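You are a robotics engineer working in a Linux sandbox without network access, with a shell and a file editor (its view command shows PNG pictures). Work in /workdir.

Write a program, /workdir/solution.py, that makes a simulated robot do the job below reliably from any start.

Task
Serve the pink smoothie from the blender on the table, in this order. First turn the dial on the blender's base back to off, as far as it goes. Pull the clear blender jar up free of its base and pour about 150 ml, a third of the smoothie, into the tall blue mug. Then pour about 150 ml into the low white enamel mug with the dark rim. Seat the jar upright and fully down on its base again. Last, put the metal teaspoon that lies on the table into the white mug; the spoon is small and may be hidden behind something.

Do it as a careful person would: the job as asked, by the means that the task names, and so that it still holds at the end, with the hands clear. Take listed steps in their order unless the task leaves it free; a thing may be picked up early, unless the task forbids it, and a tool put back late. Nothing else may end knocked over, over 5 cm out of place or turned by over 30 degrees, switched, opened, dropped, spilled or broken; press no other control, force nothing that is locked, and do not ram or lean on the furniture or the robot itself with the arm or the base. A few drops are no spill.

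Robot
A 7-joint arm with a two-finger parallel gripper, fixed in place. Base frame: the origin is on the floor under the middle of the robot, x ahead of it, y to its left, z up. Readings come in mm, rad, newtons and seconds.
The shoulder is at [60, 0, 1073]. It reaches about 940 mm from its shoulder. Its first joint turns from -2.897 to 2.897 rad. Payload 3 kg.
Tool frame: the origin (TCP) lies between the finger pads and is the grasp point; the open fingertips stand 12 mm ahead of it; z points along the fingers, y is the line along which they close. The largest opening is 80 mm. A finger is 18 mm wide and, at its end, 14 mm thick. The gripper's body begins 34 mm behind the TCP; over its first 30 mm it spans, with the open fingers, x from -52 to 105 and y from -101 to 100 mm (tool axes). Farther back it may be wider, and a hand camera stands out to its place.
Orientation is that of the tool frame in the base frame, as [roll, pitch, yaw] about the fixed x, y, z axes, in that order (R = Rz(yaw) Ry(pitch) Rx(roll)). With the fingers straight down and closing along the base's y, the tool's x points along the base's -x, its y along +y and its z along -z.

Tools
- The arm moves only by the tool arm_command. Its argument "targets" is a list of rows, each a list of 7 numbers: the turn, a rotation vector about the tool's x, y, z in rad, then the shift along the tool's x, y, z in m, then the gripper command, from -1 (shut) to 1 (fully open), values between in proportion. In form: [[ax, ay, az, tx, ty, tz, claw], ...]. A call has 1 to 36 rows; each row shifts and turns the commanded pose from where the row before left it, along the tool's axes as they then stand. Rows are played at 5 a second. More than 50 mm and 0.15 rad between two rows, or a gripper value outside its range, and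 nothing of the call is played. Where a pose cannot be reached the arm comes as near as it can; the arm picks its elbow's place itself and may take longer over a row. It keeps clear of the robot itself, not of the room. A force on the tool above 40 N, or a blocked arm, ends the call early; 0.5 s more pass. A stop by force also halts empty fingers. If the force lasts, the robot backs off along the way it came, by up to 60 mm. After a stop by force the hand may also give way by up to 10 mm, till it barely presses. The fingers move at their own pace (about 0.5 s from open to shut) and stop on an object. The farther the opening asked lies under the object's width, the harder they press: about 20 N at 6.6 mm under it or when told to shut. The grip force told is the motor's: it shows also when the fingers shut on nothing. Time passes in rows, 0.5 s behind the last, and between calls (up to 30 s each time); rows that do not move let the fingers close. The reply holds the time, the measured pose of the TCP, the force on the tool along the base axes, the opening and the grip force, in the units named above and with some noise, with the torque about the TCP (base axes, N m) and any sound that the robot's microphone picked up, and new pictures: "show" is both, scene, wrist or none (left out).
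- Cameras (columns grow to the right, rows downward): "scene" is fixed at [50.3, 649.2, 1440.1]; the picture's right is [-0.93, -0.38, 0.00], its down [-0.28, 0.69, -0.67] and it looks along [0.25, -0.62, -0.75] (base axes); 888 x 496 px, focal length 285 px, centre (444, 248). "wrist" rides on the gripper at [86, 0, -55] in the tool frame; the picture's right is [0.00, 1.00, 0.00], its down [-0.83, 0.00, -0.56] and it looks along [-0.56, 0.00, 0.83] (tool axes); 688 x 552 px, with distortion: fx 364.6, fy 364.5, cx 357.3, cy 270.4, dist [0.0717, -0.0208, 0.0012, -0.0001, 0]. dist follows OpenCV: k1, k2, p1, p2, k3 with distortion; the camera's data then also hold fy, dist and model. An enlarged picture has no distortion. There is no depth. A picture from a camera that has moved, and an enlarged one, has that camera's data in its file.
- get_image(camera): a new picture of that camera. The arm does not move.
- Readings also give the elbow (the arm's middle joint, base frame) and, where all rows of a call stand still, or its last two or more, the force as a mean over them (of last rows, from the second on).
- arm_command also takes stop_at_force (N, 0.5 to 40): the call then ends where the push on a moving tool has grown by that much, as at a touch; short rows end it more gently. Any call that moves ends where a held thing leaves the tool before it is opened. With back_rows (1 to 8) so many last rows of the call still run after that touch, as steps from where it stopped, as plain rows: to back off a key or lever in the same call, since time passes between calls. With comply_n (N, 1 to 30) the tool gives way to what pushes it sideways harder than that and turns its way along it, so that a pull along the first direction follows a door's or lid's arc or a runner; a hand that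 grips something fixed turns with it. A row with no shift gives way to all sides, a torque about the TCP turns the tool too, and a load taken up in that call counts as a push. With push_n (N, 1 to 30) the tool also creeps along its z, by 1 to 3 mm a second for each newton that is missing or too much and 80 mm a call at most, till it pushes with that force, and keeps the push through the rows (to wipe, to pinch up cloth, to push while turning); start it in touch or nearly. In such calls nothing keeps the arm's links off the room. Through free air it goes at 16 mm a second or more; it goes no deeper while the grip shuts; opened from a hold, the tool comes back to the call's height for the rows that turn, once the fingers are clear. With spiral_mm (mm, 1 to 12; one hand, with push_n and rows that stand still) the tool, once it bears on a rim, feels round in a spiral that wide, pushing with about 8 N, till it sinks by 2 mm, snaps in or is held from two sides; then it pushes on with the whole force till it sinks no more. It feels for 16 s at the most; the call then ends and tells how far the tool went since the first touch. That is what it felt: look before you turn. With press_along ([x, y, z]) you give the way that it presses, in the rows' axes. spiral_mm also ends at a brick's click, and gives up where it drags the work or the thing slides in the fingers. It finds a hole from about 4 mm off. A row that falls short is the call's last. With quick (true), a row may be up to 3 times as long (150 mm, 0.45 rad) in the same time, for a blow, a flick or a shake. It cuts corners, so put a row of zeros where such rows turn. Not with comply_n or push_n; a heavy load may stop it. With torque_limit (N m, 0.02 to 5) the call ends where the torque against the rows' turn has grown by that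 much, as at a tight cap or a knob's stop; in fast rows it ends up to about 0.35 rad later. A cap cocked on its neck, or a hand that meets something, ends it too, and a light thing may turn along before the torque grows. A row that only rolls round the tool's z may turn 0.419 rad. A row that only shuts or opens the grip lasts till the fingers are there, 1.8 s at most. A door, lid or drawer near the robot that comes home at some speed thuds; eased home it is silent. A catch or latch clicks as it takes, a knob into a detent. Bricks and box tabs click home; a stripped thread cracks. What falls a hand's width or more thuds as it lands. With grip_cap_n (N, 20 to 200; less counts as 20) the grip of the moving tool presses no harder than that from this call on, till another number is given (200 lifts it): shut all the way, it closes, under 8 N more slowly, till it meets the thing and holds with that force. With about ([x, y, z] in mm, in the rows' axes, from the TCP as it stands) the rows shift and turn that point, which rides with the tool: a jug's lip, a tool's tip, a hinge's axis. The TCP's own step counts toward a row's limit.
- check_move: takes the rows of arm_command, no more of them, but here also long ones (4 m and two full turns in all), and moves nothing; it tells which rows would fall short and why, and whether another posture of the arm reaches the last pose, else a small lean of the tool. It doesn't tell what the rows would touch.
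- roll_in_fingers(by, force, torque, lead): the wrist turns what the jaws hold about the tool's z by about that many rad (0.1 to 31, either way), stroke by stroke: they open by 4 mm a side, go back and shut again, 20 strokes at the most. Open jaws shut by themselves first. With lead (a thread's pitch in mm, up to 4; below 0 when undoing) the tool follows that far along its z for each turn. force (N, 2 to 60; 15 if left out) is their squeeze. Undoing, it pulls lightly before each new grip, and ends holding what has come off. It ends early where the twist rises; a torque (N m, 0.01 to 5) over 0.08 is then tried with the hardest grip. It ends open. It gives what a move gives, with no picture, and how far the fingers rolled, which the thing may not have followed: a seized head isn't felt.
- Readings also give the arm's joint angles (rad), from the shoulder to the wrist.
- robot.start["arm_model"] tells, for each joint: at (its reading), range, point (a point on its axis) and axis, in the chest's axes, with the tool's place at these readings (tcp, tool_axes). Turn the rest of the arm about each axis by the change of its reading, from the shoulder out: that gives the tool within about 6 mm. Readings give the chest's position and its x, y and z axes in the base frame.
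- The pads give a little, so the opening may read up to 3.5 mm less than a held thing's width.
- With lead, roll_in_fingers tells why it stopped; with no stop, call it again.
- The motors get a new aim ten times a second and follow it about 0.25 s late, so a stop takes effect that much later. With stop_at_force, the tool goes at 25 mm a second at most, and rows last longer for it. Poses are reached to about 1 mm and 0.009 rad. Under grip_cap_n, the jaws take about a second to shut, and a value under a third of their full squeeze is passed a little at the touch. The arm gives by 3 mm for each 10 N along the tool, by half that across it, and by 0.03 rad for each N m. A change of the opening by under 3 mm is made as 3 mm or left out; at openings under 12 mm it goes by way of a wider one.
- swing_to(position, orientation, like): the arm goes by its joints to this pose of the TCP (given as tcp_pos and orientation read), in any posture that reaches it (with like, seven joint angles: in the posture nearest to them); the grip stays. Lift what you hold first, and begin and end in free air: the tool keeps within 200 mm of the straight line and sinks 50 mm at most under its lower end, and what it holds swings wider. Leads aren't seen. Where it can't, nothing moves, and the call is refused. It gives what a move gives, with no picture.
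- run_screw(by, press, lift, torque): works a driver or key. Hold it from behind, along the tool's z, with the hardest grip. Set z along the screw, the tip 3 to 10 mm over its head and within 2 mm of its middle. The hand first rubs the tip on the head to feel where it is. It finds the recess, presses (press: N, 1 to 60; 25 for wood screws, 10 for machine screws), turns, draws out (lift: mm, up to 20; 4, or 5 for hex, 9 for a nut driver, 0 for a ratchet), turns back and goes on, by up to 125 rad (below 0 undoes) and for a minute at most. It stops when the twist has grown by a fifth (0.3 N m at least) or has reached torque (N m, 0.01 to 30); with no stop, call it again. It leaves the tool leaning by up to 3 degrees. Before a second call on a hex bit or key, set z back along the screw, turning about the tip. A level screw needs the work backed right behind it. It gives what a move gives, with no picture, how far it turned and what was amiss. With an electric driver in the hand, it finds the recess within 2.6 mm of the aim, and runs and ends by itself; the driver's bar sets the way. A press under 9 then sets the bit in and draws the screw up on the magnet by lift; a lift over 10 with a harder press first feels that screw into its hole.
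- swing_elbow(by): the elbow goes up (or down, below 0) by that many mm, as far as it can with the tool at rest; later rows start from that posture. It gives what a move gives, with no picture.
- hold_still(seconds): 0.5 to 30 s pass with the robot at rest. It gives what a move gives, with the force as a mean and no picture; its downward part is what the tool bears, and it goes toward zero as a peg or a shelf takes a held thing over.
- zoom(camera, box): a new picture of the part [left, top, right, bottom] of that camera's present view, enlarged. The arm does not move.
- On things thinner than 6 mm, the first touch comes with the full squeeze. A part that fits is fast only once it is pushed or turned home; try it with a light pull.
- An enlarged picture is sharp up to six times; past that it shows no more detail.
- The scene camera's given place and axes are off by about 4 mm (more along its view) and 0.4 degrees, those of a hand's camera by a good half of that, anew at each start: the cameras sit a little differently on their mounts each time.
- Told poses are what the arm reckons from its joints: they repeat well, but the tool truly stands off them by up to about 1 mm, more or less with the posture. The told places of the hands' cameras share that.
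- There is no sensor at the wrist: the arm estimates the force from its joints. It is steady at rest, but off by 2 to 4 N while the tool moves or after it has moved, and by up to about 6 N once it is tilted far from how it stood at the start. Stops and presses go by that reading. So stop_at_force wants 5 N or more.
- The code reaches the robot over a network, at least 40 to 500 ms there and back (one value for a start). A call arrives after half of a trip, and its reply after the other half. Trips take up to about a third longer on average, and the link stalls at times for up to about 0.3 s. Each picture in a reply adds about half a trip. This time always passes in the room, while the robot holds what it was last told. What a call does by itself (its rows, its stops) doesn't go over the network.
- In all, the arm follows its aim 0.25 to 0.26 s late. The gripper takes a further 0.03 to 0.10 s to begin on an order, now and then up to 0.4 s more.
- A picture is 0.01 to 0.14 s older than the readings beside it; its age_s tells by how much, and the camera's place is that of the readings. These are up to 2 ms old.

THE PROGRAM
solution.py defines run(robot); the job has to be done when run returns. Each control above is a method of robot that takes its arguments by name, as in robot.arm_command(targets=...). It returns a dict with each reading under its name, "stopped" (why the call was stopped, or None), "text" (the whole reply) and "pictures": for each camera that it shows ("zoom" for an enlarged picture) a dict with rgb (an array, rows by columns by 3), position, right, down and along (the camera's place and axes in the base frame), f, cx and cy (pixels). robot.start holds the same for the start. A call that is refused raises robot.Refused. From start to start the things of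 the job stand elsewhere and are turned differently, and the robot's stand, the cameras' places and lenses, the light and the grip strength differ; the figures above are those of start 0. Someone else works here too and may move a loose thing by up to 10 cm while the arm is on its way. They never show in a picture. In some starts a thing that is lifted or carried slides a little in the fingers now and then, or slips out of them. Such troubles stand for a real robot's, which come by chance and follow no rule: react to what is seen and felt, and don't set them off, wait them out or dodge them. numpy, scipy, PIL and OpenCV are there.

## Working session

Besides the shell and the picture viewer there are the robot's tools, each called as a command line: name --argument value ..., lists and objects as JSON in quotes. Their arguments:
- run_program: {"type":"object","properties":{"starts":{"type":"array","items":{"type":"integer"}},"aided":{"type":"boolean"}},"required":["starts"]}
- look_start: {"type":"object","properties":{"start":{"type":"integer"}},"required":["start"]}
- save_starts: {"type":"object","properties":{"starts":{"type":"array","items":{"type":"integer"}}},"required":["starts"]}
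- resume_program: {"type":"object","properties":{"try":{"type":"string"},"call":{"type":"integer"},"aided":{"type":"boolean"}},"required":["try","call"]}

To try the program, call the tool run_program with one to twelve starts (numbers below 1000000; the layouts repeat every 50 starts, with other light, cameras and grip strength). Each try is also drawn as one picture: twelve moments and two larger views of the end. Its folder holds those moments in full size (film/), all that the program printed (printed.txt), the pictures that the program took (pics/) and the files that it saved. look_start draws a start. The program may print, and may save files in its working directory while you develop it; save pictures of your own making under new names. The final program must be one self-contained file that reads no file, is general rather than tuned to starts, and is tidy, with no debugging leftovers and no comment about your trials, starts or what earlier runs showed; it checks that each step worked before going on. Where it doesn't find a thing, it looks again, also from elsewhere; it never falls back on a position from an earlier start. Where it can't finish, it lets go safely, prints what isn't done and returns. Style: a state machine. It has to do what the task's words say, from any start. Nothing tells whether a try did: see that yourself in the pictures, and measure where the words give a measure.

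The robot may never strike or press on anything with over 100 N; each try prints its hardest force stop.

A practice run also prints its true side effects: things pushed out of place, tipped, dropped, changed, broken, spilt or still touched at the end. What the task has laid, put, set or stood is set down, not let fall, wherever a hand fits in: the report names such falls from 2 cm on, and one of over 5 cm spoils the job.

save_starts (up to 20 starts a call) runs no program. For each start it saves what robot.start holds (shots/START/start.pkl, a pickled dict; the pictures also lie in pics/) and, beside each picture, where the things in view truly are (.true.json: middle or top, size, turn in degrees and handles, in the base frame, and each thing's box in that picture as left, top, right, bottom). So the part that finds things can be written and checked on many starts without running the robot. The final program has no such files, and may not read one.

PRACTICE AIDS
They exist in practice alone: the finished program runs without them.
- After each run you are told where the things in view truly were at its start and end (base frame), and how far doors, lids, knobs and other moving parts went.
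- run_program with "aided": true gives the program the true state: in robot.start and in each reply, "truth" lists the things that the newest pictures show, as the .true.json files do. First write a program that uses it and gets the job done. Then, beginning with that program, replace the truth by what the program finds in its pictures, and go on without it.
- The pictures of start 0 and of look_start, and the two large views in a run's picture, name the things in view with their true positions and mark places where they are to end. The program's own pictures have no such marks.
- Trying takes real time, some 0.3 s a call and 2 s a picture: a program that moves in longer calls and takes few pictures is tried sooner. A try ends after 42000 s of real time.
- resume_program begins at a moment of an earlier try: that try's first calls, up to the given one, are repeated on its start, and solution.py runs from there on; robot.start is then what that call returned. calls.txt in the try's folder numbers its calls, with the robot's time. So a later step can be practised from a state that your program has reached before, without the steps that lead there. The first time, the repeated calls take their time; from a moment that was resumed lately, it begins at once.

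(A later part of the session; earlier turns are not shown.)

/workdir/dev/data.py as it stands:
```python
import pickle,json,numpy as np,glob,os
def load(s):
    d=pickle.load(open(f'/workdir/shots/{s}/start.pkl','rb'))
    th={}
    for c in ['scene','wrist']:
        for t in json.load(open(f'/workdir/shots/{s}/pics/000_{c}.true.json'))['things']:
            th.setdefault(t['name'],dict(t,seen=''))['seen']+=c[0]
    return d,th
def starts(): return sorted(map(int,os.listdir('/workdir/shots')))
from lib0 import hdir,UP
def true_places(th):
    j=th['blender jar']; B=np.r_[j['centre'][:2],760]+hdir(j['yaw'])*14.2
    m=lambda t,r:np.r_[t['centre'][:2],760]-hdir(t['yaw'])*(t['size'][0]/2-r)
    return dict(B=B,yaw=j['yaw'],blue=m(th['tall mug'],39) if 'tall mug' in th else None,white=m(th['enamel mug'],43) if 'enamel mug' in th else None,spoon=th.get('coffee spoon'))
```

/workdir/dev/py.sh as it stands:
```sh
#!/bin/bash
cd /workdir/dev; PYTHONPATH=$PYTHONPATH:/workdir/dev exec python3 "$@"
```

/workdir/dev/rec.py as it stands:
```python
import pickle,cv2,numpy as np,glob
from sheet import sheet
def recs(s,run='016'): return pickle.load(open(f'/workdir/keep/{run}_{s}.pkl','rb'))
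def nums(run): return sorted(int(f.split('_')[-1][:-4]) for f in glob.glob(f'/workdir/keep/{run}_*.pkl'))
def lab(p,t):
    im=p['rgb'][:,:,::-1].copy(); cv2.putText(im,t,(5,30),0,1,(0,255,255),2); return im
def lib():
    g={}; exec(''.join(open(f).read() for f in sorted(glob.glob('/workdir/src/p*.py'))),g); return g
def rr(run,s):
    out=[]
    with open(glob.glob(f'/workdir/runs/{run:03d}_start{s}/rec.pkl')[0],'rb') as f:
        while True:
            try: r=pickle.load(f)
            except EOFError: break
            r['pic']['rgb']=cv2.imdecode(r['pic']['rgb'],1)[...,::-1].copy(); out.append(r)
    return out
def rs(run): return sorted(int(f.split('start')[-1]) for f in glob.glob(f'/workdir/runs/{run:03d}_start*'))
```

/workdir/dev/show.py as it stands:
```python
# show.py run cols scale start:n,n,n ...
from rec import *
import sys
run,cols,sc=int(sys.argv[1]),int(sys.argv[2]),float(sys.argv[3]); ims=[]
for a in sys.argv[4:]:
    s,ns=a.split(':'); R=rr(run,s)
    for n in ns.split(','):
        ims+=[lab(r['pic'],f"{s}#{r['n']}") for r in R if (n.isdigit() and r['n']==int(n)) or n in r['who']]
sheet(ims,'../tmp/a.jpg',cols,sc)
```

run_program --starts '[2006,2008,2010,2014,2017,2018,2021,2024,2026,2029,2030,2031]' --aided true

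```text
start 2006: the program ran to its end; ended at 338 s after 197 calls; force stops 0; side effects: none; picture: runs/028_start2006/film.png
truly, at the start (base frame, mm): blender dial middle [502.0, 363.0, 821.0], turned to 60.0 degrees (shut 0.0, open 60.0); blender jar middle [476.0, 448.0, 1006.0], turned 8.0 degrees; tall mug middle [283.0, 237.0, 823.0], turned 174.0 degrees; enamel mug middle [301.0, 703.0, 800.0], turned 96.0 degrees; coffee spoon middle [277.0, 520.0, 767.0], turned -37.0 degrees; cordless blender middle [490.0, 450.0, 838.0], turned 8.0 degrees
truly, at the end (base frame, mm): blender dial middle [502.0, 363.0, 821.0], turned to 0.0 degrees (shut 0.0, open 60.0); blender jar middle [477.0, 448.0, 1006.0], turned 7.0 degrees; tall mug middle [284.0, 237.0, 823.0], turned 174.0 degrees; enamel mug middle [301.0, 703.0, 800.0], turned 96.0 degrees; coffee spoon middle [303.0, 705.0, 817.0], turned -86.0 degrees; blender lid middle [485.0, 660.0, 777.0], turned 0.0 degrees; cordless blender middle [490.0, 450.0, 838.0], turned 8.0 degrees; white cap middle [685.0, 665.0, 1029.0], turned 20.0 degrees
truly, parts that move: blender dial turns from 0 (shut) to 60 (open) degrees: 60 at the start, -0 to 60 on the way, 0 at the end

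start 2008: the program ran to its end; ended at 231 s after 119 calls; force stops 0; side effects: none; picture: runs/028_start2008/film.png
truly, at the start (base frame, mm): blender dial middle [502.0, 363.0, 821.0], turned to 60.0 degrees (shut 0.0, open 60.0); blender jar middle [476.0, 448.0, 1006.0], turned 8.0 degrees; tall mug middle [294.0, 266.0, 823.0], turned 114.0 degrees; enamel mug middle [329.0, 714.0, 800.0], turned -97.0 degrees; coffee spoon middle [249.0, 436.0, 767.0], turned -68.0 degrees; casserole lid middle [535.0, -35.0, 919.0], turned 0.0 degrees; glass casserole middle [535.0, -35.0, 828.0], turned 0.0 degrees; ribbed baking dish middle [540.0, -55.0, 799.0], turned 2.0 degrees; small pot lid middle [785.0, 125.0, 893.0], turned 0.0 degrees
truly, at the end (base frame, mm): blender dial middle [502.0, 363.0, 821.0], turned to 0.0 degrees (shut 0.0, open 60.0); blender jar middle [476.0, 448.0, 1006.0], turned 8.0 degrees; tall mug middle [294.0, 266.0, 823.0], turned 114.0 degrees; enamel mug middle [329.0, 714.0, 800.0], turned -97.0 degrees; blender seat top [490.0, 450.0, 895.0], turned 8.0 degrees; coffee spoon middle [348.0, 738.0, 819.0], turned -151.0 degrees; blender lid middle [485.0, 660.0, 777.0], turned 0.0 degrees; white cap middle [685.0, 665.0, 1029.0], turned 20.0 degrees; cordless blender middle [490.0, 450.0, 838.0], turned 8.0 degrees; gallon jug middle [680.0, 677.0, 891.0], turned 20.0 degrees
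truly, parts that move: blender dial turns from 0 (shut) to 60 (open) degrees: 60 at the start, -0 to 60 on the way, 0 at the end

start 2010: the program ran to its end; ended at 268 s after 153 calls; force stops 0; side effects: none; picture: runs/028_start2010/film.png
truly, at the start (base frame, mm): blender dial middle [502.0, 363.0, 821.0], turned to 60.0 degrees (shut 0.0, open 60.0); blender jar middle [476.0, 448.0, 1006.0], turned 8.0 degrees; tall mug middle [354.0, 239.0, 823.0], turned -138.0 degrees; enamel mug middle [324.0, 740.0, 800.0], turned -169.0 degrees; coffee spoon middle [355.0, 493.0, 767.0], turned -88.0 degrees; casserole lid middle [535.0, -35.0, 919.0], turned 0.0 degrees
truly, at the end (base frame, mm): blender dial middle [502.0, 363.0, 821.0], turned to 0.0 degrees (shut 0.0, open 60.0); blender jar middle [475.0, 449.0, 1006.0], turned 8.0 degrees; tall mug middle [357.0, 240.0, 823.0], turned -136.0 degrees; enamel mug middle [324.0, 740.0, 800.0], turned -169.0 degrees; blender seat top [490.0, 450.0, 895.0], turned 8.0 degrees; coffee spoon middle [349.0, 760.0, 819.0], turned -121.0 degrees; blender lid middle [485.0, 660.0, 777.0], turned 0.0 degrees; cordless blender middle [490.0, 450.0, 838.0], turned 8.0 degrees; white cap middle [685.0, 665.0, 1029.0], turned 20.0 degrees; gallon jug middle [680.0, 677.0, 891.0], turned 20.0 degrees
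truly, parts that move: blender dial turns from 0 (shut) to 60 (open) degrees: 60 at the start, -0 to 60 on the way, 0 at the end

start 2014: the program ran to its end; ended at 335 s after 169 calls; force stops 0; side effects: none; picture: runs/028_start2014/film.png
truly, at the start (base frame, mm): blender dial middle [413.0, -452.0, 821.0], turned to 60.0 degrees (shut 0.0, open 60.0); blender jar middle [498.0, -426.0, 1006.0], turned -82.0 degrees; tall mug middle [330.0, -425.0, 823.0], turned -103.0 degrees; enamel mug middle [732.0, -234.0, 800.0], turned -31.0 degrees; coffee spoon middle [289.0, -297.0, 767.0], turned -6.0 degrees; casserole lid middle [15.0, -485.0, 919.0], turned -90.0 degrees; glass casserole middle [15.0, -485.0, 828.0], turned -90.0 degrees; ribbed baking dish middle [-5.0, -490.0, 799.0], turned -88.0 degrees; small pot lid middle [175.0, -735.0, 893.0], turned -90.0 degrees; clear wrap middle [100.0, -286.0, 763.0], its own corners [[0.0, -204.0, 760.0], [-18.0, -337.0, 761.0], [199.0, -369.0, 760.0], [218.0, -234.0, 762.0]], 97% lying open; slotted wooden block middle [-30.0, -682.0, 852.0], turned -91.0 degrees
truly, at the end (base frame, mm): blender dial middle [413.0, -452.0, 821.0], turned to 0.0 degrees (shut 0.0, open 60.0); blender jar middle [501.0, -425.0, 1006.0], turned -82.0 degrees; tall mug middle [330.0, -420.0, 823.0], turned -98.0 degrees; enamel mug middle [732.0, -234.0, 800.0], turned -31.0 degrees; coffee spoon middle [720.0, -243.0, 818.0], turned 91.0 degrees; blender lid middle [710.0, -435.0, 777.0], turned -90.0 degrees; cordless blender middle [500.0, -440.0, 838.0], turned -82.0 degrees
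truly, parts that move: blender dial turns from 0 (shut) to 60 (open) degrees: 60 at the start, -0 to 60 on the way, 0 at the end

start 2017: the program ran to its end; ended at 324 s after 155 calls; force stops 0; side effects: none; picture: runs/028_start2017/film.png
truly, at the start (base frame, mm): blender dial middle [502.0, 413.0, 821.0], turned to 60.0 degrees (shut 0.0, open 60.0); blender jar middle [476.0, 498.0, 1006.0], turned 8.0 degrees; tall mug middle [496.0, 265.0, 823.0], turned 85.0 degrees; enamel mug middle [309.0, 556.0, 800.0], turned -43.0 degrees; coffee spoon middle [273.0, 308.0, 767.0], turned -106.0 degrees; casserole lid middle [535.0, 15.0, 919.0], turned 0.0 degrees; glass casserole middle [535.0, 15.0, 828.0], turned 0.0 degrees; ribbed baking dish middle [540.0, -5.0, 799.0], turned 2.0 degrees; clear wrap middle [336.0, 100.0, 763.0], its own corners [[254.0, 0.0, 760.0], [387.0, -18.0, 761.0], [419.0, 199.0, 760.0], [284.0, 218.0, 762.0]], 97% lying open; small pot lid middle [785.0, 175.0, 893.0], turned 0.0 degrees
truly, at the end (base frame, mm): blender jar middle [475.0, 500.0, 1006.0], turned 8.0 degrees; tall mug middle [494.0, 262.0, 823.0], turned 85.0 degrees; enamel mug middle [309.0, 556.0, 800.0], turned -43.0 degrees; coffee spoon middle [314.0, 575.0, 818.0], turned -149.0 degrees; cordless blender middle [490.0, 500.0, 838.0], turned 8.0 degrees; blender lid middle [485.0, 710.0, 777.0], turned 0.0 degrees; white cap middle [685.0, 715.0, 1029.0], turned 20.0 degrees; gallon jug middle [680.0, 727.0, 891.0], turned 20.0 degrees
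truly, parts that move: blender dial turns from 0 (shut) to 60 (open) degrees: 60 at the start, -0 to 60 on the way, 0 at the end

start 2018: the program ran to its end; ended at 257 s after 134 calls; force stops 0; side effects: none; picture: runs/028_start2018/film.png
truly, at the start (base frame, mm): blender dial middle [363.0, -502.0, 821.0], turned to 60.0 degrees (shut 0.0, open 60.0); blender jar middle [448.0, -476.0, 1006.0], turned -82.0 degrees; tall mug middle [241.0, -276.0, 823.0], turned -89.0 degrees; enamel mug middle [678.0, -289.0, 800.0], turned -178.0 degrees; coffee spoon middle [420.0, -278.0, 767.0], turned -65.0 degrees; casserole lid middle [-35.0, -535.0, 919.0], turned -90.0 degrees; lid middle [465.0, -765.0, 988.0], turned -40.0 degrees; small pot lid middle [125.0, -785.0, 893.0], turned -90.0 degrees; cordless blender middle [450.0, -490.0, 838.0], turned -82.0 degrees; glass casserole middle [-35.0, -535.0, 828.0], turned -90.0 degrees; clear bag middle [375.0, -665.0, 808.0]; red cap middle [250.0, -872.0, 935.0], turned -90.0 degrees; red cap middle [335.0, -858.0, 935.0], turned -82.0 degrees; clear food tub middle [272.0, -753.0, 820.0], turned -90.0 degrees
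truly, at the end (base frame, mm): blender dial middle [363.0, -502.0, 821.0], turned to 0.0 degrees (shut 0.0, open 60.0); blender jar middle [450.0, -475.0, 1006.0], turned -82.0 degrees; tall mug middle [241.0, -276.0, 823.0], turned -89.0 degrees; enamel mug middle [678.0, -289.0, 800.0], turned -178.0 degrees; coffee spoon middle [694.0, -269.0, 819.0], turned -92.0 degrees; blender lid middle [660.0, -485.0, 777.0], turned -90.0 degrees; cordless blender middle [450.0, -490.0, 838.0], turned -82.0 degrees
truly, parts that move: blender dial turns from 0 (shut) to 60 (open) degrees: 60 at the start, -0 to 60 on the way, 0 at the end

start 2021: the program ran to its end; ended at 290 s after 158 calls; force stops 0; side effects: none; picture: runs/028_start2021/film.png
truly, at the start (base frame, mm): blender dial middle [502.0, 463.0, 821.0], turned to 60.0 degrees (shut 0.0, open 60.0); blender jar middle [476.0, 548.0, 1006.0], turned 8.0 degrees; tall mug middle [493.0, 358.0, 823.0], turned -134.0 degrees; enamel mug middle [287.0, 708.0, 800.0], turned 40.0 degrees; coffee spoon middle [277.0, 519.0, 767.0], turned -112.0 degrees; casserole lid middle [535.0, 65.0, 919.0], turned 0.0 degrees; glass casserole middle [535.0, 65.0, 828.0], turned 0.0 degrees
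truly, at the end (base frame, mm): blender dial middle [502.0, 463.0, 821.0], turned to 0.0 degrees (shut 0.0, open 60.0); blender jar middle [475.0, 550.0, 1006.0], turned 8.0 degrees; tall mug middle [490.0, 357.0, 823.0], turned -135.0 degrees; enamel mug middle [287.0, 708.0, 800.0], turned 40.0 degrees; blender seat top [490.0, 550.0, 895.0], turned 8.0 degrees; coffee spoon middle [291.0, 708.0, 818.0], turned -149.0 degrees; cordless blender middle [490.0, 550.0, 838.0], turned 8.0 degrees; blender lid middle [485.0, 760.0, 777.0], turned 0.0 degrees
truly, parts that move: blender dial turns from 0 (shut) to 60 (open) degrees: 60 at the start, -0 to 60 on the way, 0 at the end

start 2024: the program ran to its end; ended at 296 s after 158 calls; force stops 0; side effects: none; picture: runs/028_start2024/film.png
truly, at the start (base frame, mm): blender dial middle [502.0, 363.0, 821.0], turned to 60.0 degrees (shut 0.0, open 60.0); blender jar middle [476.0, 448.0, 1006.0], turned 8.0 degrees; tall mug middle [446.0, 267.0, 823.0], turned 95.0 degrees; enamel mug middle [308.0, 783.0, 800.0], turned -46.0 degrees; coffee spoon middle [286.0, 319.0, 767.0], turned 2.0 degrees; casserole lid middle [535.0, -35.0, 919.0], turned 0.0 degrees
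truly, at the end (base frame, mm): blender dial middle [502.0, 363.0, 821.0], turned to 0.0 degrees (shut 0.0, open 60.0); blender jar middle [475.0, 450.0, 1006.0], turned 7.0 degrees; tall mug middle [447.0, 268.0, 823.0], turned 97.0 degrees; enamel mug middle [308.0, 783.0, 800.0], turned -46.0 degrees; blender seat top [490.0, 450.0, 895.0], turned 8.0 degrees; coffee spoon middle [301.0, 816.0, 820.0], turned -94.0 degrees; blender lid middle [485.0, 660.0, 777.0], turned 0.0 degrees; white cap middle [685.0, 665.0, 1029.0], turned 20.0 degrees; cordless blender middle [490.0, 450.0, 838.0], turned 8.0 degrees
truly, parts that move: blender dial turns from 0 (shut) to 60 (open) degrees: 60 at the start, -0 to 60 on the way, 0 at the end

start 2026: the program ran to its end; ended at 318 s after 179 calls; force stops 0; side effects: none; picture: runs/028_start2026/film.png
truly, at the start (base frame, mm): blender dial middle [502.0, 463.0, 821.0], turned to 60.0 degrees (shut 0.0, open 60.0); blender jar middle [476.0, 548.0, 1006.0], turned 8.0 degrees; tall mug middle [423.0, 344.0, 823.0], turned -100.0 degrees; enamel mug middle [270.0, 662.0, 800.0], turned -94.0 degrees; coffee spoon middle [320.0, 506.0, 767.0], turned 89.0 degrees
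truly, at the end (base frame, mm): blender dial middle [502.0, 463.0, 821.0], turned to 0.0 degrees (shut 0.0, open 60.0); blender jar middle [474.0, 550.0, 1006.0], turned 8.0 degrees; tall mug middle [424.0, 344.0, 823.0], turned -98.0 degrees; enamel mug middle [270.0, 662.0, 800.0], turned -94.0 degrees; coffee spoon middle [289.0, 681.0, 818.0], turned 177.0 degrees; cordless blender middle [490.0, 550.0, 838.0], turned 8.0 degrees; blender lid middle [485.0, 760.0, 777.0], turned 0.0 degrees
truly, parts that move: blender dial turns from 0 (shut) to 60 (open) degrees: 60 at the start, -0 to 60 on the way, 0 at the end

start 2029: the program ran to its end; ended at 163 s after 117 calls; force stops 0; side effects: table mug tipped; table mug was pushed out of place; picture: runs/028_start2029/film.png
truly, at the start (base frame, mm): blender dial middle [502.0, 363.0, 821.0], turned to 60.0 degrees (shut 0.0, open 60.0); blender jar middle [476.0, 448.0, 1006.0], turned 8.0 degrees; tall mug middle [476.0, 226.0, 823.0], turned -72.0 degrees; enamel mug middle [286.0, 658.0, 800.0], turned 50.0 degrees; coffee spoon middle [288.0, 361.0, 767.0], turned 46.0 degrees
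truly, at the end (base frame, mm): blender dial middle [502.0, 363.0, 821.0], turned to 0.0 degrees (shut 0.0, open 60.0); blender jar middle [476.0, 448.0, 1006.0], turned 8.0 degrees; tall mug middle [398.0, 122.0, 817.0], turned -77.0 degrees; enamel mug middle [286.0, 658.0, 800.0], turned 50.0 degrees; coffee spoon middle [288.0, 361.0, 767.0], turned 46.0 degrees; casserole lid middle [535.0, -36.0, 919.0], turned 0.0 degrees; clear wrap middle [336.0, 50.0, 762.0], its own corners [[253.0, -50.0, 760.0], [387.0, -68.0, 761.0], [420.0, 149.0, 761.0], [283.0, 168.0, 762.0]], 100% lying open; glass casserole middle [535.0, -36.0, 828.0], turned 0.0 degrees; ribbed baking dish middle [540.0, -56.0, 799.0], turned 2.0 degrees; cordless blender middle [490.0, 450.0, 838.0], turned 8.0 degrees; napkin ring middle [639.0, 375.0, 777.0], turned 0.0 degrees; small pot lid middle [785.0, 125.0, 893.0], turned 0.0 degrees; clear bag middle [665.0, 375.0, 808.0]; clear food tub middle [753.0, 272.0, 820.0], turned 0.0 degrees; slotted wooden block middle [733.0, -80.0, 852.0], turned -1.0 degrees; steel pot middle [785.0, 125.0, 817.0], turned 0.0 degrees
truly, parts that move: blender dial turns from 0 (shut) to 60 (open) degrees: 60 at the start, -0 to 60 on the way, 0 at the end

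start 2030: the program ran to its end; ended at 468 s after 220 calls; force stops 4, the hardest at 40 N; side effects: none; picture: runs/028_start2030/film.png
truly, at the start (base frame, mm): blender dial middle [502.0, 463.0, 821.0], turned to 60.0 degrees (shut 0.0, open 60.0); blender jar middle [476.0, 548.0, 1006.0], turned 8.0 degrees; tall mug middle [338.0, 379.0, 823.0], turned -24.0 degrees; enamel mug middle [299.0, 642.0, 800.0], turned -37.0 degrees; coffee spoon middle [454.0, 361.0, 767.0], turned 105.0 degrees; casserole lid middle [535.0, 65.0, 919.0], turned 0.0 degrees; glass casserole middle [535.0, 65.0, 828.0], turned 0.0 degrees; ribbed baking dish middle [540.0, 45.0, 799.0], turned 2.0 degrees; clear wrap middle [336.0, 150.0, 763.0], its own corners [[254.0, 50.0, 760.0], [387.0, 32.0, 761.0], [419.0, 249.0, 760.0], [284.0, 268.0, 762.0]], 97% lying open
truly, at the end (base frame, mm): blender dial middle [502.0, 463.0, 821.0], turned to 0.0 degrees (shut 0.0, open 60.0); blender jar middle [475.0, 550.0, 1006.0], turned 7.0 degrees; tall mug middle [336.0, 381.0, 823.0], turned -26.0 degrees; enamel mug middle [299.0, 642.0, 800.0], turned -37.0 degrees; coffee spoon middle [454.0, 361.0, 767.0], turned 105.0 degrees; cordless blender middle [490.0, 550.0, 838.0], turned 8.0 degrees; casserole lid middle [535.0, 65.0, 919.0], turned 0.0 degrees; clear wrap middle [336.0, 150.0, 763.0], its own corners [[254.0, 50.0, 760.0], [387.0, 32.0, 761.0], [419.0, 249.0, 760.0], [284.0, 268.0, 762.0]], 97% lying open; napkin ring middle [639.0, 475.0, 777.0], turned 0.0 degrees; clear bag middle [665.0, 475.0, 808.0]; glass casserole middle [535.0, 65.0, 828.0], turned 0.0 degrees; napkin ring middle [691.0, 475.0, 777.0], turned 0.0 degrees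; clear food tub middle [753.0, 372.0, 820.0], turned 0.0 degrees; ribbed baking dish middle [540.0, 45.0, 799.0], turned 2.0 degrees; small pot lid middle [785.0, 225.0, 893.0], turned 0.0 degrees; steel pot middle [785.0, 225.0, 817.0], turned 0.0 degrees
truly, parts that move: blender dial turns from 0 (shut) to 60 (open) degrees: 60 at the start, -0 to 60 on the way, 0 at the end

start 2031: the program ran to its end; ended at 336 s after 163 calls; force stops 0; side effects: none; picture: runs/028_start2031/film.png
truly, at the start (base frame, mm): blender dial middle [502.0, 363.0, 821.0], turned to 60.0 degrees (shut 0.0, open 60.0); blender jar middle [476.0, 448.0, 1006.0], turned 8.0 degrees; tall mug middle [431.0, 236.0, 823.0], turned 143.0 degrees; enamel mug middle [308.0, 618.0, 800.0], turned 159.0 degrees; coffee spoon middle [267.0, 472.0, 767.0], turned 20.0 degrees; casserole lid middle [535.0, -35.0, 919.0], turned 0.0 degrees; glass casserole middle [535.0, -35.0, 828.0], turned 0.0 degrees
truly, at the end (base frame, mm): blender dial middle [502.0, 363.0, 821.0], turned to 0.0 degrees (shut 0.0, open 60.0); blender jar middle [474.0, 450.0, 1006.0], turned 8.0 degrees; tall mug middle [432.0, 238.0, 823.0], turned 143.0 degrees; enamel mug middle [308.0, 618.0, 800.0], turned 159.0 degrees; coffee spoon middle [341.0, 604.0, 819.0], turned 150.0 degrees; blender lid middle [485.0, 660.0, 777.0], turned 0.0 degrees; cordless blender middle [490.0, 450.0, 838.0], turned 8.0 degrees; white cap middle [685.0, 665.0, 1029.0], turned 20.0 degrees; gallon jug middle [680.0, 677.0, 891.0], turned 20.0 degrees
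truly, parts that move: blender dial turns from 0 (shut) to 60 (open) degrees: 60 at the start, -0 to 60 on the way, 0 at the end
```

```bash
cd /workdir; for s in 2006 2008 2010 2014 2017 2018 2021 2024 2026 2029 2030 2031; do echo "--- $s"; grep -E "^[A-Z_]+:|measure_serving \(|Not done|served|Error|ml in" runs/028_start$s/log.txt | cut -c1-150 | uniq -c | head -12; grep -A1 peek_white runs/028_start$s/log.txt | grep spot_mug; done
```

```text
--- 2006
      1 RETURN_MUGS: the blue mug is not back in its place
      1    > measure_serving ('blue', 'reckoned 162', 'measured', 156, 'left 134')
      1    > measure_serving ('white', 'reckoned 142', 'measured', 160, 'left 137')
      1 156 ml in the blue mug, 160 ml in the white mug
      1 The smoothie is served.
   > spot_mug [(4, np.float64(0.28))]
--- 2008
      1    > measure_serving ('blue', 'reckoned 139', 'measured', 134, 'left 172')
      1    > measure_serving ('white', 'reckoned 150', 'measured', 160, 'left 175')
      1 134 ml in the blue mug, 160 ml in the white mug
      1 The smoothie is served.
   > spot_mug [(5, np.float64(0.3))]
--- 2010
      1    > measure_serving ('blue', 'reckoned 165', 'measured', 156, 'left 136')
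      1    > measure_serving ('white', 'reckoned 158', 'measured', 168, 'left 140')
      1 156 ml in the blue mug, 168 ml in the white mug
      1 The smoothie is served.
   > spot_mug [(1, np.float64(0.19))]
--- 2014
      1    > measure_serving ('blue', 'reckoned 147', 'measured', 132, 'left 166')
      1    > measure_serving ('white', 'reckoned 143', 'measured', 161, 'left 173')
      1 132 ml in the blue mug, 161 ml in the white mug
      1 The smoothie is served.
   > spot_mug []
--- 2017
      1    > measure_serving ('blue', 'reckoned 151', 'measured', 152, 'left 152')
      1    > measure_serving ('white', 'reckoned 146', 'measured', 155, 'left 151')
      1 152 ml in the blue mug, 155 ml in the white mug
      1 The smoothie is served.
   > spot_mug [(3, np.float64(0.26))]
--- 2018
      1    > measure_serving ('blue', 'reckoned 147', 'measured', 157, 'left 146')
      1    > measure_serving ('white', 'reckoned 143', 'measured', 152, 'left 141')
      1 157 ml in the blue mug, 152 ml in the white mug
      1 The smoothie is served.
   > spot_mug [(4, np.float64(0.3))]
--- 2021
      1    > measure_serving ('blue', 'reckoned 147', 'measured', 129, 'left 149')
      1    > measure_serving ('white', 'reckoned 148', 'measured', 177, 'left 158')
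      1 129 ml in the blue mug, 177 ml in the white mug
      1 The smoothie is served.
   > spot_mug []
--- 2024
      1    > measure_serving ('blue', 'reckoned 153', 'measured', 135, 'left 166')
      1    > measure_serving ('white', 'reckoned 147', 'measured', 162, 'left 175')
      1 135 ml in the blue mug, 162 ml in the white mug
      1 The smoothie is served.
   > spot_mug [(5, np.float64(0.28))]
--- 2026
      1    > measure_serving ('blue', 'reckoned 168', 'measured', 151, 'left 135')
      1    > measure_serving ('white', 'reckoned 152', 'measured', 164, 'left 144')
      1 PICK_SPOON: the fingers missed the spoon
      1 151 ml in the blue mug, 164 ml in the white mug
      1 The smoothie is served.
   > spot_mug [(1, np.float64(0.45))]
--- 2029
     12 RETURN_MUGS: the blue mug is no longer there
      1 GIVE_UP: the blue mug is no longer there
      1 0 ml in the blue mug, 0 ml in the white mug
      1 Not done: fill the blue mug, fill the white mug, put the blue mug back, put the spoon into the white mug
--- 2030
      1    > measure_serving ('blue', 'reckoned 167', 'measured', 151, 'left 142')
      1    > measure_serving ('white', 'reckoned 153', 'measured', 164, 'left 150')
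      2 PICK_SPOON: stopped in row 1: the force on the tool changed by as much as was asked; the commanded pose now lies on the row's line, as far along as th
      2 PICK_SPOON: stopped in row 6: the force on the tool passed its limit at 40 N (the readings are from after the stop); the commanded pose is now the mea
      1 PICK_SPOON: stopped in row 1: the force on the tool changed by as much as was asked; the commanded pose now lies on the row's line, as far along as th
      1 PICK_SPOON: stopped in row 6: the force on the tool passed its limit at 40 N (the readings are from after the stop); the commanded pose is now the mea
      4 PICK_SPOON: stopped in row 1: the force on the tool changed by as much as was asked; the commanded pose now lies on the row's line, as far along as th
      1 PICK_SPOON: stopped in row 6: the force on the tool passed its limit at 40 N (the readings are from after the stop); the commanded pose is now the mea
      1 PICK_SPOON: stopped in row 1: the force on the tool changed by as much as was asked; the commanded pose now lies on the row's line, as far along as th
      1 151 ml in the blue mug, 164 ml in the white mug
      1 Not done: put the spoon into the white mug
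--- 2031
      1    > measure_serving ('blue', 'reckoned 157', 'measured', 154, 'left 138')
      1    > measure_serving ('white', 'reckoned 160', 'measured', 165, 'left 139')
      1 154 ml in the blue mug, 165 ml in the white mug
      1 The smoothie is served.
   > spot_mug [(1, np.float64(0.42))]
```

```bash
cd /workdir; sed -n '/MAKE_ROOM/,$p' runs/028_start2029/log.txt | grep -v "swing_to.*[0-9]$" | sed -e 's/np.float64(\([-0-9]*\.[0-9]\)[0-9]*)/\1/g' -e 's/array(\(\[[^]]*\]\))/\1/g' -e 's/,  */, /g' -e 's/\[  */[/g' -e 's/real[0-9]* cpu[0-9.]*//' | cut -c1-220 | head -70
```

```text
== MAKE_ROOM 33.8
  #24 get_image t-1.0  look_at_mug<g<find_mug
  #25 zoom t-1.0  look_at_mug<g<find_mug
   > spot_mug [(0, 0.8)]
   > look_at_mug (True, 'blue', [470.3, 243.5, 760. ], [470.2, 243.4, 760. ], -71.0, [0.3, -1.1, 0. ])
   > parking_places [([-56., -104., 0.], 19), ([-96., -104., 0.], 12), ([-168., -40., 0.], 12), ([-136., -88., 0.], 12), ([-176., 32., 0.], 12), ([-192., -8., 0.], 12), ([-120., -136., 0.], 12), ([-176., -80., 0.], 12), 
  #27 zoom t-1.0  confirm_mug<shift_mug<make_room
   > spot_mug [(0, 0.8)]
  #28 arm_command t42.1  rows3 p[500.1 264.2 902.9] F[0.2  0.1 -0.4] w30.2
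  #29 zoom t-1.0  confirm_mug<shift_mug<make_room
   > spot_mug [(0, 0.7)]
  #30 arm_command t44.1  rows1 p[501.1 264.9 880. ] F[0.3 0.5 0. ] w30.2
  #31 arm_command t45.4  rows2 p[500.7 264.9 880.1] F[-1.8  0.3  0. ] w5.8
  #32 arm_command t46.7  rows3 p[501.2 264.8 899. ] F[0.3 -0.6 -3.9] w5.8
  #33 arm_command t49.1  rows8 p[445.  164.4 902.6] F[-0.9 12.9  0.9] w6.0
  #34 arm_command t52.8  rows15 p[443.2 157.  879.5] F[-4.1  3.9  6.1] w6.2
   > touch 3.7
  #35 arm_command t54.9  rows2 p[442.2 156.7 880.2] F[-0.7  0.8 -1.8] w29.8
  #36 arm_command t56.4  rows4 p[442.4 155.7 945.5] F[0.3 -0.7 -1. ] w29.8
  #38 get_image t-1.0  look_at_mug<g<find_mug
  #40 get_image t-1.0  look_at_mug<g<find_mug
  #41 zoom t-1.0  look_at_mug<g<find_mug
   > spot_mug [(1, 0.4)]
   > look_at_mug (True, 'blue', [414.2, 139.4, 760. ], [403. , 107.9, 760. ], None, [9.4, -33.1, 0. ])
== MAKE_ROOM 60.5
== TURN_DIAL 60.5
  #45 arm_command t70.4  rows2 p[480.  294.5 943.4] F[-1.6  0.1 -0.1] w0.0
  #46 arm_command t72.5  rows7 p[477.5 314.6 851.9] F[-2.2 -0.7  2.5] w0.0
  #47 arm_command t74.6  rows2 p[473.4 338.7 829.1] F[-2.1 -1.4  0.3] w0.0
  #48 arm_command t80.3  rows25 p[486.1 338.9 813.6] F[-9.3 -2.1  4.9] w0.0
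  #49 arm_command t84.2  rows16 p[482.2 295.6 942.3] F[-2.2  0.9  0. ] w0.0
== READ_DIAL 84.2
  #51 zoom t-1.0  read_dial<g<read_dial
   > read_dial (1.6, [503.7, 350.7, 822.1], 0.0)
== RETURN_MUGS 86.8
  #54 get_image t-1.0  look_at_mug<g<find_mug
  #55 zoom t-1.0  look_at_mug<g<find_mug
   > spot_mug [(1, 0.4)]
   > look_at_mug (True, 'blue', [403. , 107.9, 760. ], [403.2, 108.1, 760. ], None, [9.6, -32.9, 0. ])
  #57 zoom t-1.0  confirm_mug<shift_mug<return_mugs
   > spot_mug []
RETURN_MUGS: the blue mug is no longer there
== RETURN_MUGS 96.9
  #59 get_image t-1.0  look_at_mug<g<find_mug
  #60 zoom t-1.0  look_at_mug<g<find_mug
   > spot_mug [(1, 0.5)]
   > look_at_mug (True, 'blue', [403.2, 108.1, 760. ], [403.3, 106.9, 760. ], None, [9.7, -34.1, 0. ])
  #62 zoom t-1.0  confirm_mug<shift_mug<return_mugs
   > spot_mug []
RETURN_MUGS: the blue mug is no longer there
== RETURN_MUGS 103.1
  #64 get_image t-1.0  look_at_mug<g<find_mug
  #65 zoom t-1.0  look_at_mug<g<find_mug
   > spot_mug [(0, 0.5)]
   > look_at_mug (True, 'blue', [403.3, 106.9, 760. ], [402.8, 107.5, 760. ], None, [9.2, -33.5, 0. ])
  #67 zoom t-1.0  confirm_mug<shift_mug<return_mugs
   > spot_mug []
RETURN_MUGS: the blue mug is no longer there
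== RETURN_MUGS 108.4
  #69 get_image t-1.0  look_at_mug<g<find_mug
  #70 zoom t-1.0  look_at_mug<g<find_mug
   > spot_mug [(0, 0.4)]
   > look_at_mug (True, 'blue', [402.8, 107.5, 760. ], [403.6, 106.8, 760. ], None, [10. , -34.2, 0. ])
  #72 zoom t-1.0  confirm_mug<shift_mug<return_mugs
   > spot_mug []
RETURN_MUGS: the blue mug is no longer there
== RETURN_MUGS 114.0
  #74 get_image t-1.0  look_at_mug<g<find_mug
  #75 zoom t-1.0  look_at_mug<g<find_mug
   > spot_mug [(1, 0.5)]
```

```bash
cd /workdir; dev/py.sh show.py 28 2 1 2029:24,38,40,41; sed -n '/CHECK_SERVINGS/,$p' runs/028_start2030/log.txt | sed -n '/PICK_SPOON/,$p' | sed -e 's/np.float64(\([-0-9]*\.[0-9]\)[0-9]*)/\1/g' -e 's/array(\(\[[^]]*\]\))/\1/g' -e 's/,  */, /g' -e 's/\[  */[/g' -e 's/real[0-9]* cpu[0-9.]*//' | grep -v "zoom\|get_image" | cut -c1-150 | head -34
```

```text
== PICK_SPOON 238.7
  #128 swing_to t268.3  qerr 0.15
  #129 swing_to t270.1  qerr 0.04
   > look_at_spoon (True, [453. , 362.8, 760. ], ([453.4, 361.9, 760. ], 104.5), [-0.6, 0.9, 0. ])
  #133 swing_to t277.6  qerr 0.01
  #134 arm_command t279.8  rows6 p[462.5 324.8 804. ] F[-1.8  2.6  1.2] w29.7
  #135 arm_command t281.3  rows1 p[462.9 325.2 802.3] F[-1.1  2.1  3.6] w29.7 STOP stopped in row 1: the force on the tool changed by as much as was a
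  #136 arm_command t284.6  rows11 p[463.7 321.5 924.1] F[-0.3 -1.1 -0.4] w29.7
PICK_SPOON: stopped in row 1: the force on the tool changed by as much as was asked; the commanded pose now lies on the row's line, as far along as th
== PICK_SPOON 284.6
  #137 swing_to t288.2  qerr 0.05
   > look_at_spoon (True, [453.4, 361.9, 760. ], ([453.4, 362. , 760. ], 104.6), [-0.6, 1. , 0. ])
  #141 swing_to t296.2  qerr 0.03
  #142 arm_command t298.6  rows7 p[463.1 325.6 804.7] F[-4.1  1.5  3.2] w29.7
  #143 arm_command t300.0  rows1 p[463.6 325.4 803.3] F[-1.5  0.8  0.1] w29.7 STOP stopped in row 1: the force on the tool changed by as much as was a
  #144 arm_command t303.1  rows11 p[462.  322.5 923.2] F[-1.6 -0.7 -1.2] w29.7
PICK_SPOON: stopped in row 1: the force on the tool changed by as much as was asked; the commanded pose now lies on the row's line, as far along as th
== PICK_SPOON 303.1
  #145 swing_to t305.9  qerr 0.01
   > look_at_spoon (True, [453.4, 362. , 760. ], ([453.4, 361.9, 760. ], 104.6), [-0.6, 0.9, 0. ])
  #149 swing_to t313.8  qerr 0.02
  #150 arm_command t316.1  rows6 p[461.8 324.5 805.5] F[-0.9  0.  -0.3] w29.7 STOP stopped in row 6: the force on the tool passed its limit at 40 N (t
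  #151 arm_command t319.0  rows10 p[463.1 324.  924. ] F[-0.8 -0.6 -1.1] w29.7
PICK_SPOON: stopped in row 6: the force on the tool passed its limit at 40 N (the readings are from after the stop); the commanded pose is now the mea
== PICK_SPOON 319.0
  #152 swing_to t321.8  qerr 0.06
   > look_at_spoon (True, [453.4, 361.9, 760. ], ([453.3, 361.8, 760. ], 104.7), [-0.7, 0.8, 0. ])
  #156 swing_to t329.5  qerr 0.02
  #157 arm_command t331.9  rows6 p[462.9 325.4 805. ] F[0.3 0.1 0.3] w29.7 STOP stopped in row 6: the force on the tool passed its limit at 40 N (the 
  #158 arm_command t334.7  rows10 p[463.1 323.8 924.4] F[-1.5  0.2 -0.1] w29.7
PICK_SPOON: stopped in row 6: the force on the tool passed its limit at 40 N (the readings are from after the stop); the commanded pose is now the mea
== PICK_SPOON 334.7
  #159 swing_to t337.3  qerr 0.06
   > look_at_spoon (True, [453.3, 361.8, 760. ], ([453.6, 362. , 760. ], 104.9), [-0.4, 1. , 0. ])
```

View /workdir/tmp/a.jpg

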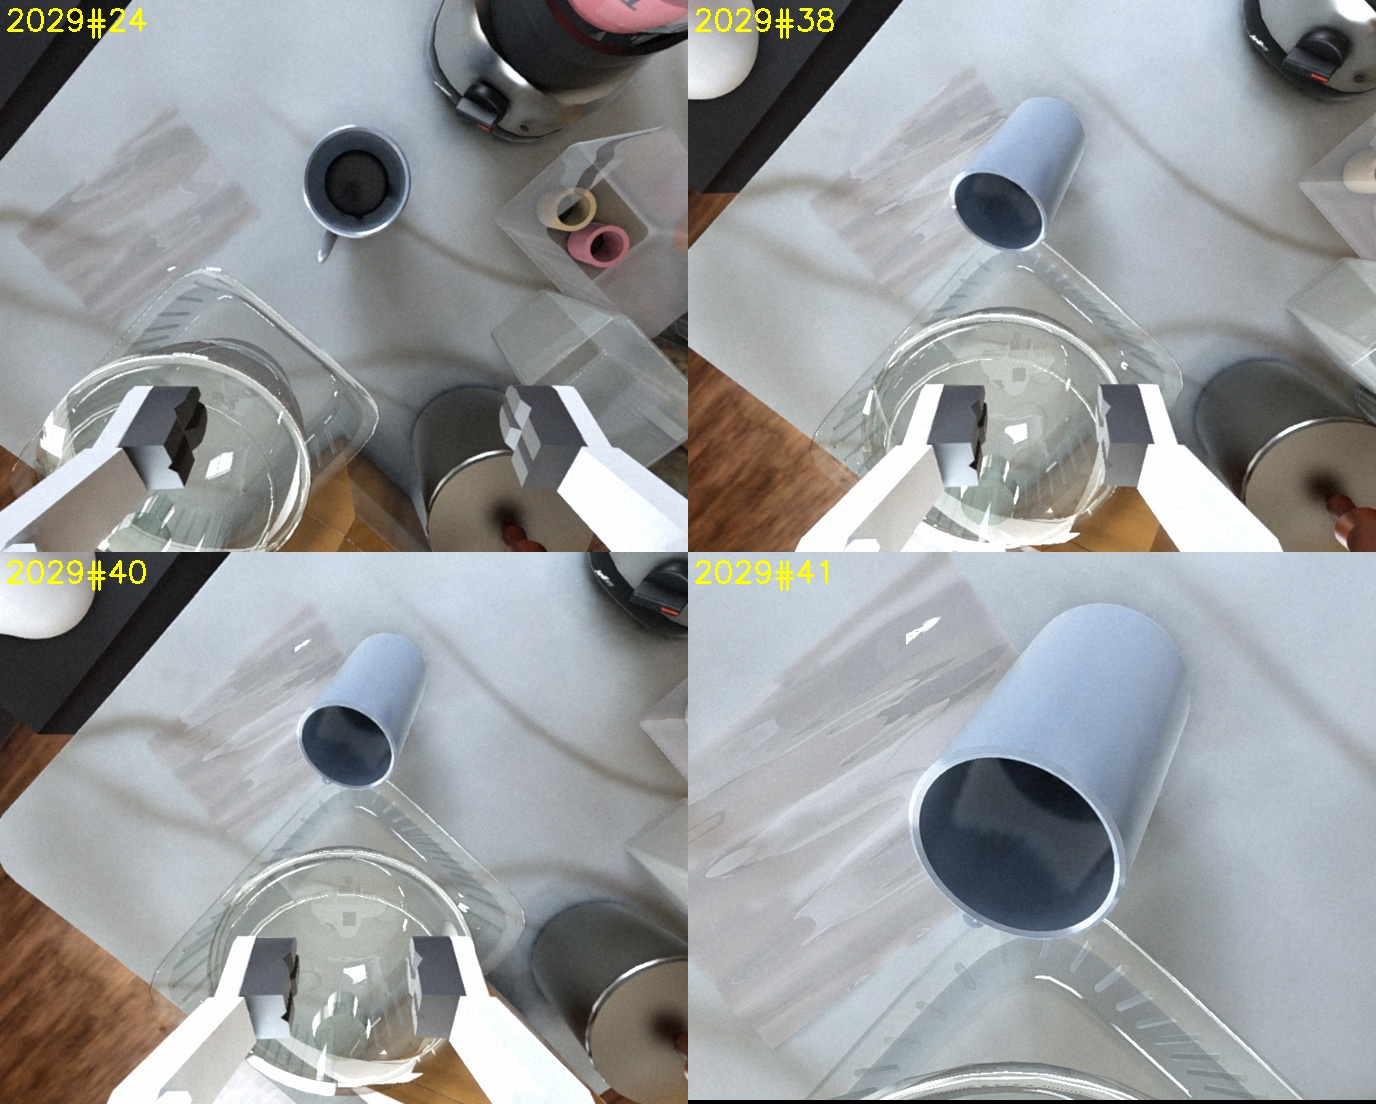

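```bash
cd /workdir; ls runs/028_start2030/film runs/028_start2029/film; sed -n '133,137p;149,151p' runs/028_start2030/calls.txt; cat runs/028_start2030/film/*.txt 2>/dev/null | head
```

```text
runs/028_start2029/film:
00_0s.png
01_6s.png
02_29s.png
03_40s.png
04_53s.png
05_69s.png
06_80s.png
07_99s.png
08_111s.png
09_125s.png
10_149s.png
11_163s.png

runs/028_start2030/film:
00_0s.png
01_20s.png
02_50s.png
03_68s.png
04_90s.png
05_115s.png
06_143s.png
07_184s.png
08_232s.png
09_300s.png
10_377s.png
11_468s.png
133 277.6 s swing_to
134 279.8 s arm_command
135 281.3 s arm_command
136 284.6 s arm_command
137 288.2 s swing_to
149 313.8 s swing_to
150 316.1 s arm_command
151 319.0 s arm_command
```

```bash
cd /workdir; cat dev/p5.py dev/fake.py; grep -l parking dev/*.py; dev/py.sh show.py 28 2 1 2030:130,132
```

```text
from fake import *
import sys
class T: pass
def setup(s):
    w=world(s)
    if w is None: return None
    a,room,B,yaw,blue,white,sp=w; t=T(); t.arm,t.room,t.white=a,room,white
    out=heading(yaw-8+180)
    t.clutter_map=lambda c,r,own:(lambda at:((at-B)@out>272)*1.0)
    a.travel=lambda q:True
    S=Spoon(t); S.grips=[g for g in SPOON_GRIPS if S.drop_options(g,4)[1][1].max()>10]
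    return a,room,B,out,t,S,sp
def can(a,S,at,way):
    a.room.clear_ground('spoon',at,200)
    return a.options([spoon_pick_path(at,way,g) for g in S.grips],FLAT,24)[1].max()
def solve(a,S,t,at,way):
    o=''
    for k in range(3):
        m=can(a,S,at,way)
        if m>5: return o+'ok%.0f'%m
        t.spoon=at,way
        for place in (SPOON_BOWL,0,-25,-50):
            p=S.go_over(place)
            if p: break
        else: return o+'FAIL'
        o+='drag%d(%.0f,%.0f)>'%(place,apart(p[2][0],p[3][0]),t.spoon[1]-way); at,way=t.spoon
    return o+'LOOP'
if __name__=='__main__':
  rng=np.random.default_rng(0)
  for s in map(int,sys.argv[2:]):
    w=setup(s)
    if w is None: continue
    a,room,B,out,t,S,sp=w; d,th=load(s); at=np.r_[sp['centre'][:2],760.]; way=th['coffee spoon']['yaw']; t0=time.time()
    res=[solve(a,S,t,at,way)]
    for k in range(int(sys.argv[1])):
        while True:
            a2=at+heading(rng.uniform(0,360))*rng.uniform(40,100); w2=way+rng.uniform(-30,30); P=a2+SPOON_SKIN[:,:3]@turn(UP,-w2)
            if (room.to_things(P)-SPOON_SKIN[:,3]).min()>-3 and ((P-B)@out).max()<285: break
        res.append(solve(a,S,t,a2,w2))
    print(s,len(S.grips),*res,'%.0fs'%(time.time()-t0),flush=True)
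from rec import *
from data import *
import time
globals().update(lib())
np.set_printoptions(suppress=True,precision=1,linewidth=200)
class Fake:
    class Refused(Exception): pass
    def __init__(s,d): s.start=d
def world(s):
    d,th=load(s); L=true_places(th)
    if L['blue'] is None or L['white'] is None or L['spoon'] is None: return None
    room=Room(); a=Arm(Fake(d),room); B=L['B']; yaw=L['yaw']
    room.put('blender',*[(B+heading(yaw+45+k)*50,48,0,62) for k in (0,90,180,270)],(B,83,0,85),(B,72,0,108),(B,65,0,156),(B+heading(yaw-90)*86,20,40,82)); room.put('jar',(B,66,135,300),(B,75,300,358),(B+heading(yaw+150)*90,25,180,340)); room.clear_ground('blender',B,95)
    room.clear_ground('dial',B+heading(yaw-90)*150,110); room.clear_ground('handle',B+heading(yaw+150)*400,300)
    blue=Mug('blue',125,39,34.3,5,10,L['blue'],th['tall mug']['yaw']); white=Mug('white',80,43,39,3,12.6,L['white'],th['enamel mug']['yaw'])
    for m in (blue,white): put(room,m)
    return a,room,B,yaw,blue,white,L['spoon']
def put(room,m):
    room.put(m.name,(m.at,m.radius+1,0,m.height),(m.at+heading(m.handle)*58,20,0,m.height-10)); room.clear_ground(m.name,m.at,90)
dev/spy.py
```

View /workdir/tmp/a.jpg

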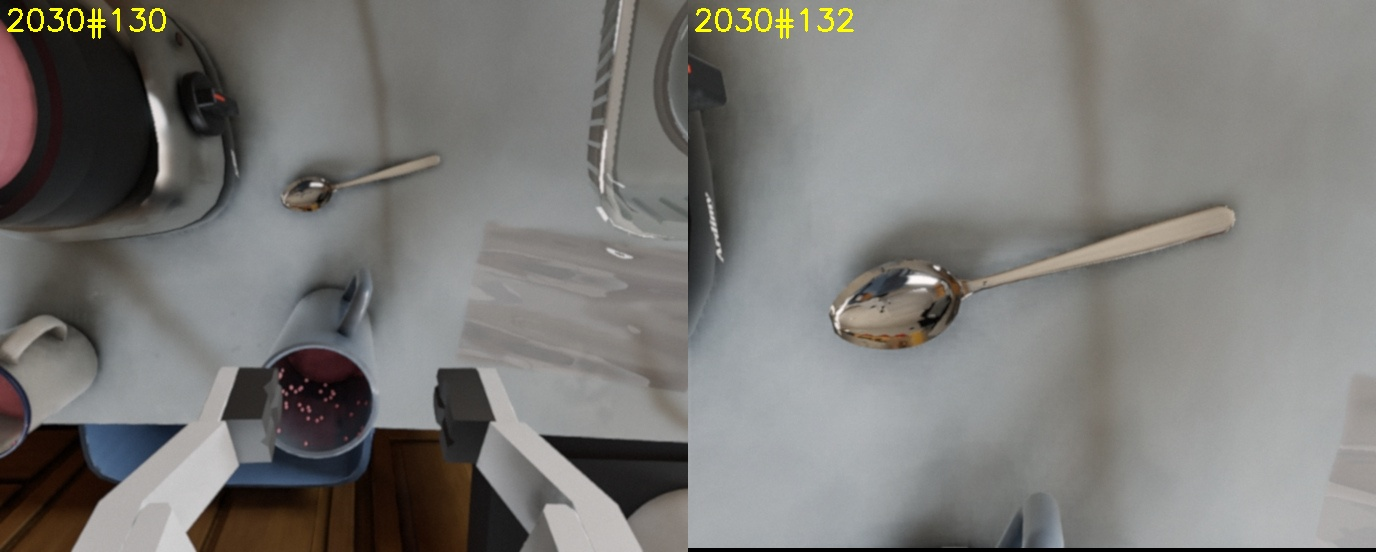

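```bash
cd /workdir; grep -n "" runs/028_start2030/log.txt | sed -n '/#133 /,/#136 /p' | cut -c1-260; python3 - <<'E'
import json,glob
fs=sorted(glob.glob('/workdir/runs/028_start2030/pics/*.json'))
print(len(fs), fs[-3:])
E
cat dev/data.py
```

```text
206:  #133 swing_to t277.6 real5470 cpu2.2 qerr 0.01
207:  #134 arm_command t279.8 real5473 cpu0.0 rows6 p[462.5 324.8 804. ] F[-1.8  2.6  1.2] w29.7
208:  #135 arm_command t281.3 real5476 cpu0.0 rows1 p[462.9 325.2 802.3] F[-1.1  2.1  3.6] w29.7 STOP stopped in row 1: the force on the tool changed by as much as was asked; the commanded pos
209:  #136 arm_command t284.6 real5482 cpu0.0 rows11 p[463.7 321.5 924.1] F[-0.3 -1.1 -0.4] w29.7
90 ['/workdir/runs/028_start2030/pics/254_wrist.json', '/workdir/runs/028_start2030/pics/255_zoom.json', '/workdir/runs/028_start2030/pics/256_zoom.json']
import pickle,json,numpy as np,glob,os
def load(s):
    d=pickle.load(open(f'/workdir/shots/{s}/start.pkl','rb'))
    th={}
    for c in ['scene','wrist']:
        for t in json.load(open(f'/workdir/shots/{s}/pics/000_{c}.true.json'))['things']:
            th.setdefault(t['name'],dict(t,seen=''))['seen']+=c[0]
    return d,th
def starts(): return sorted(map(int,os.listdir('/workdir/shots')))
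from lib0 import hdir,UP
def true_places(th):
    j=th['blender jar']; B=np.r_[j['centre'][:2],760]+hdir(j['yaw'])*14.2
    m=lambda t,r:np.r_[t['centre'][:2],760]-hdir(t['yaw'])*(t['size'][0]/2-r)
    return dict(B=B,yaw=j['yaw'],blue=m(th['tall mug'],39) if 'tall mug' in th else None,white=m(th['enamel mug'],43) if 'enamel mug' in th else None,spoon=th.get('coffee spoon'))
```

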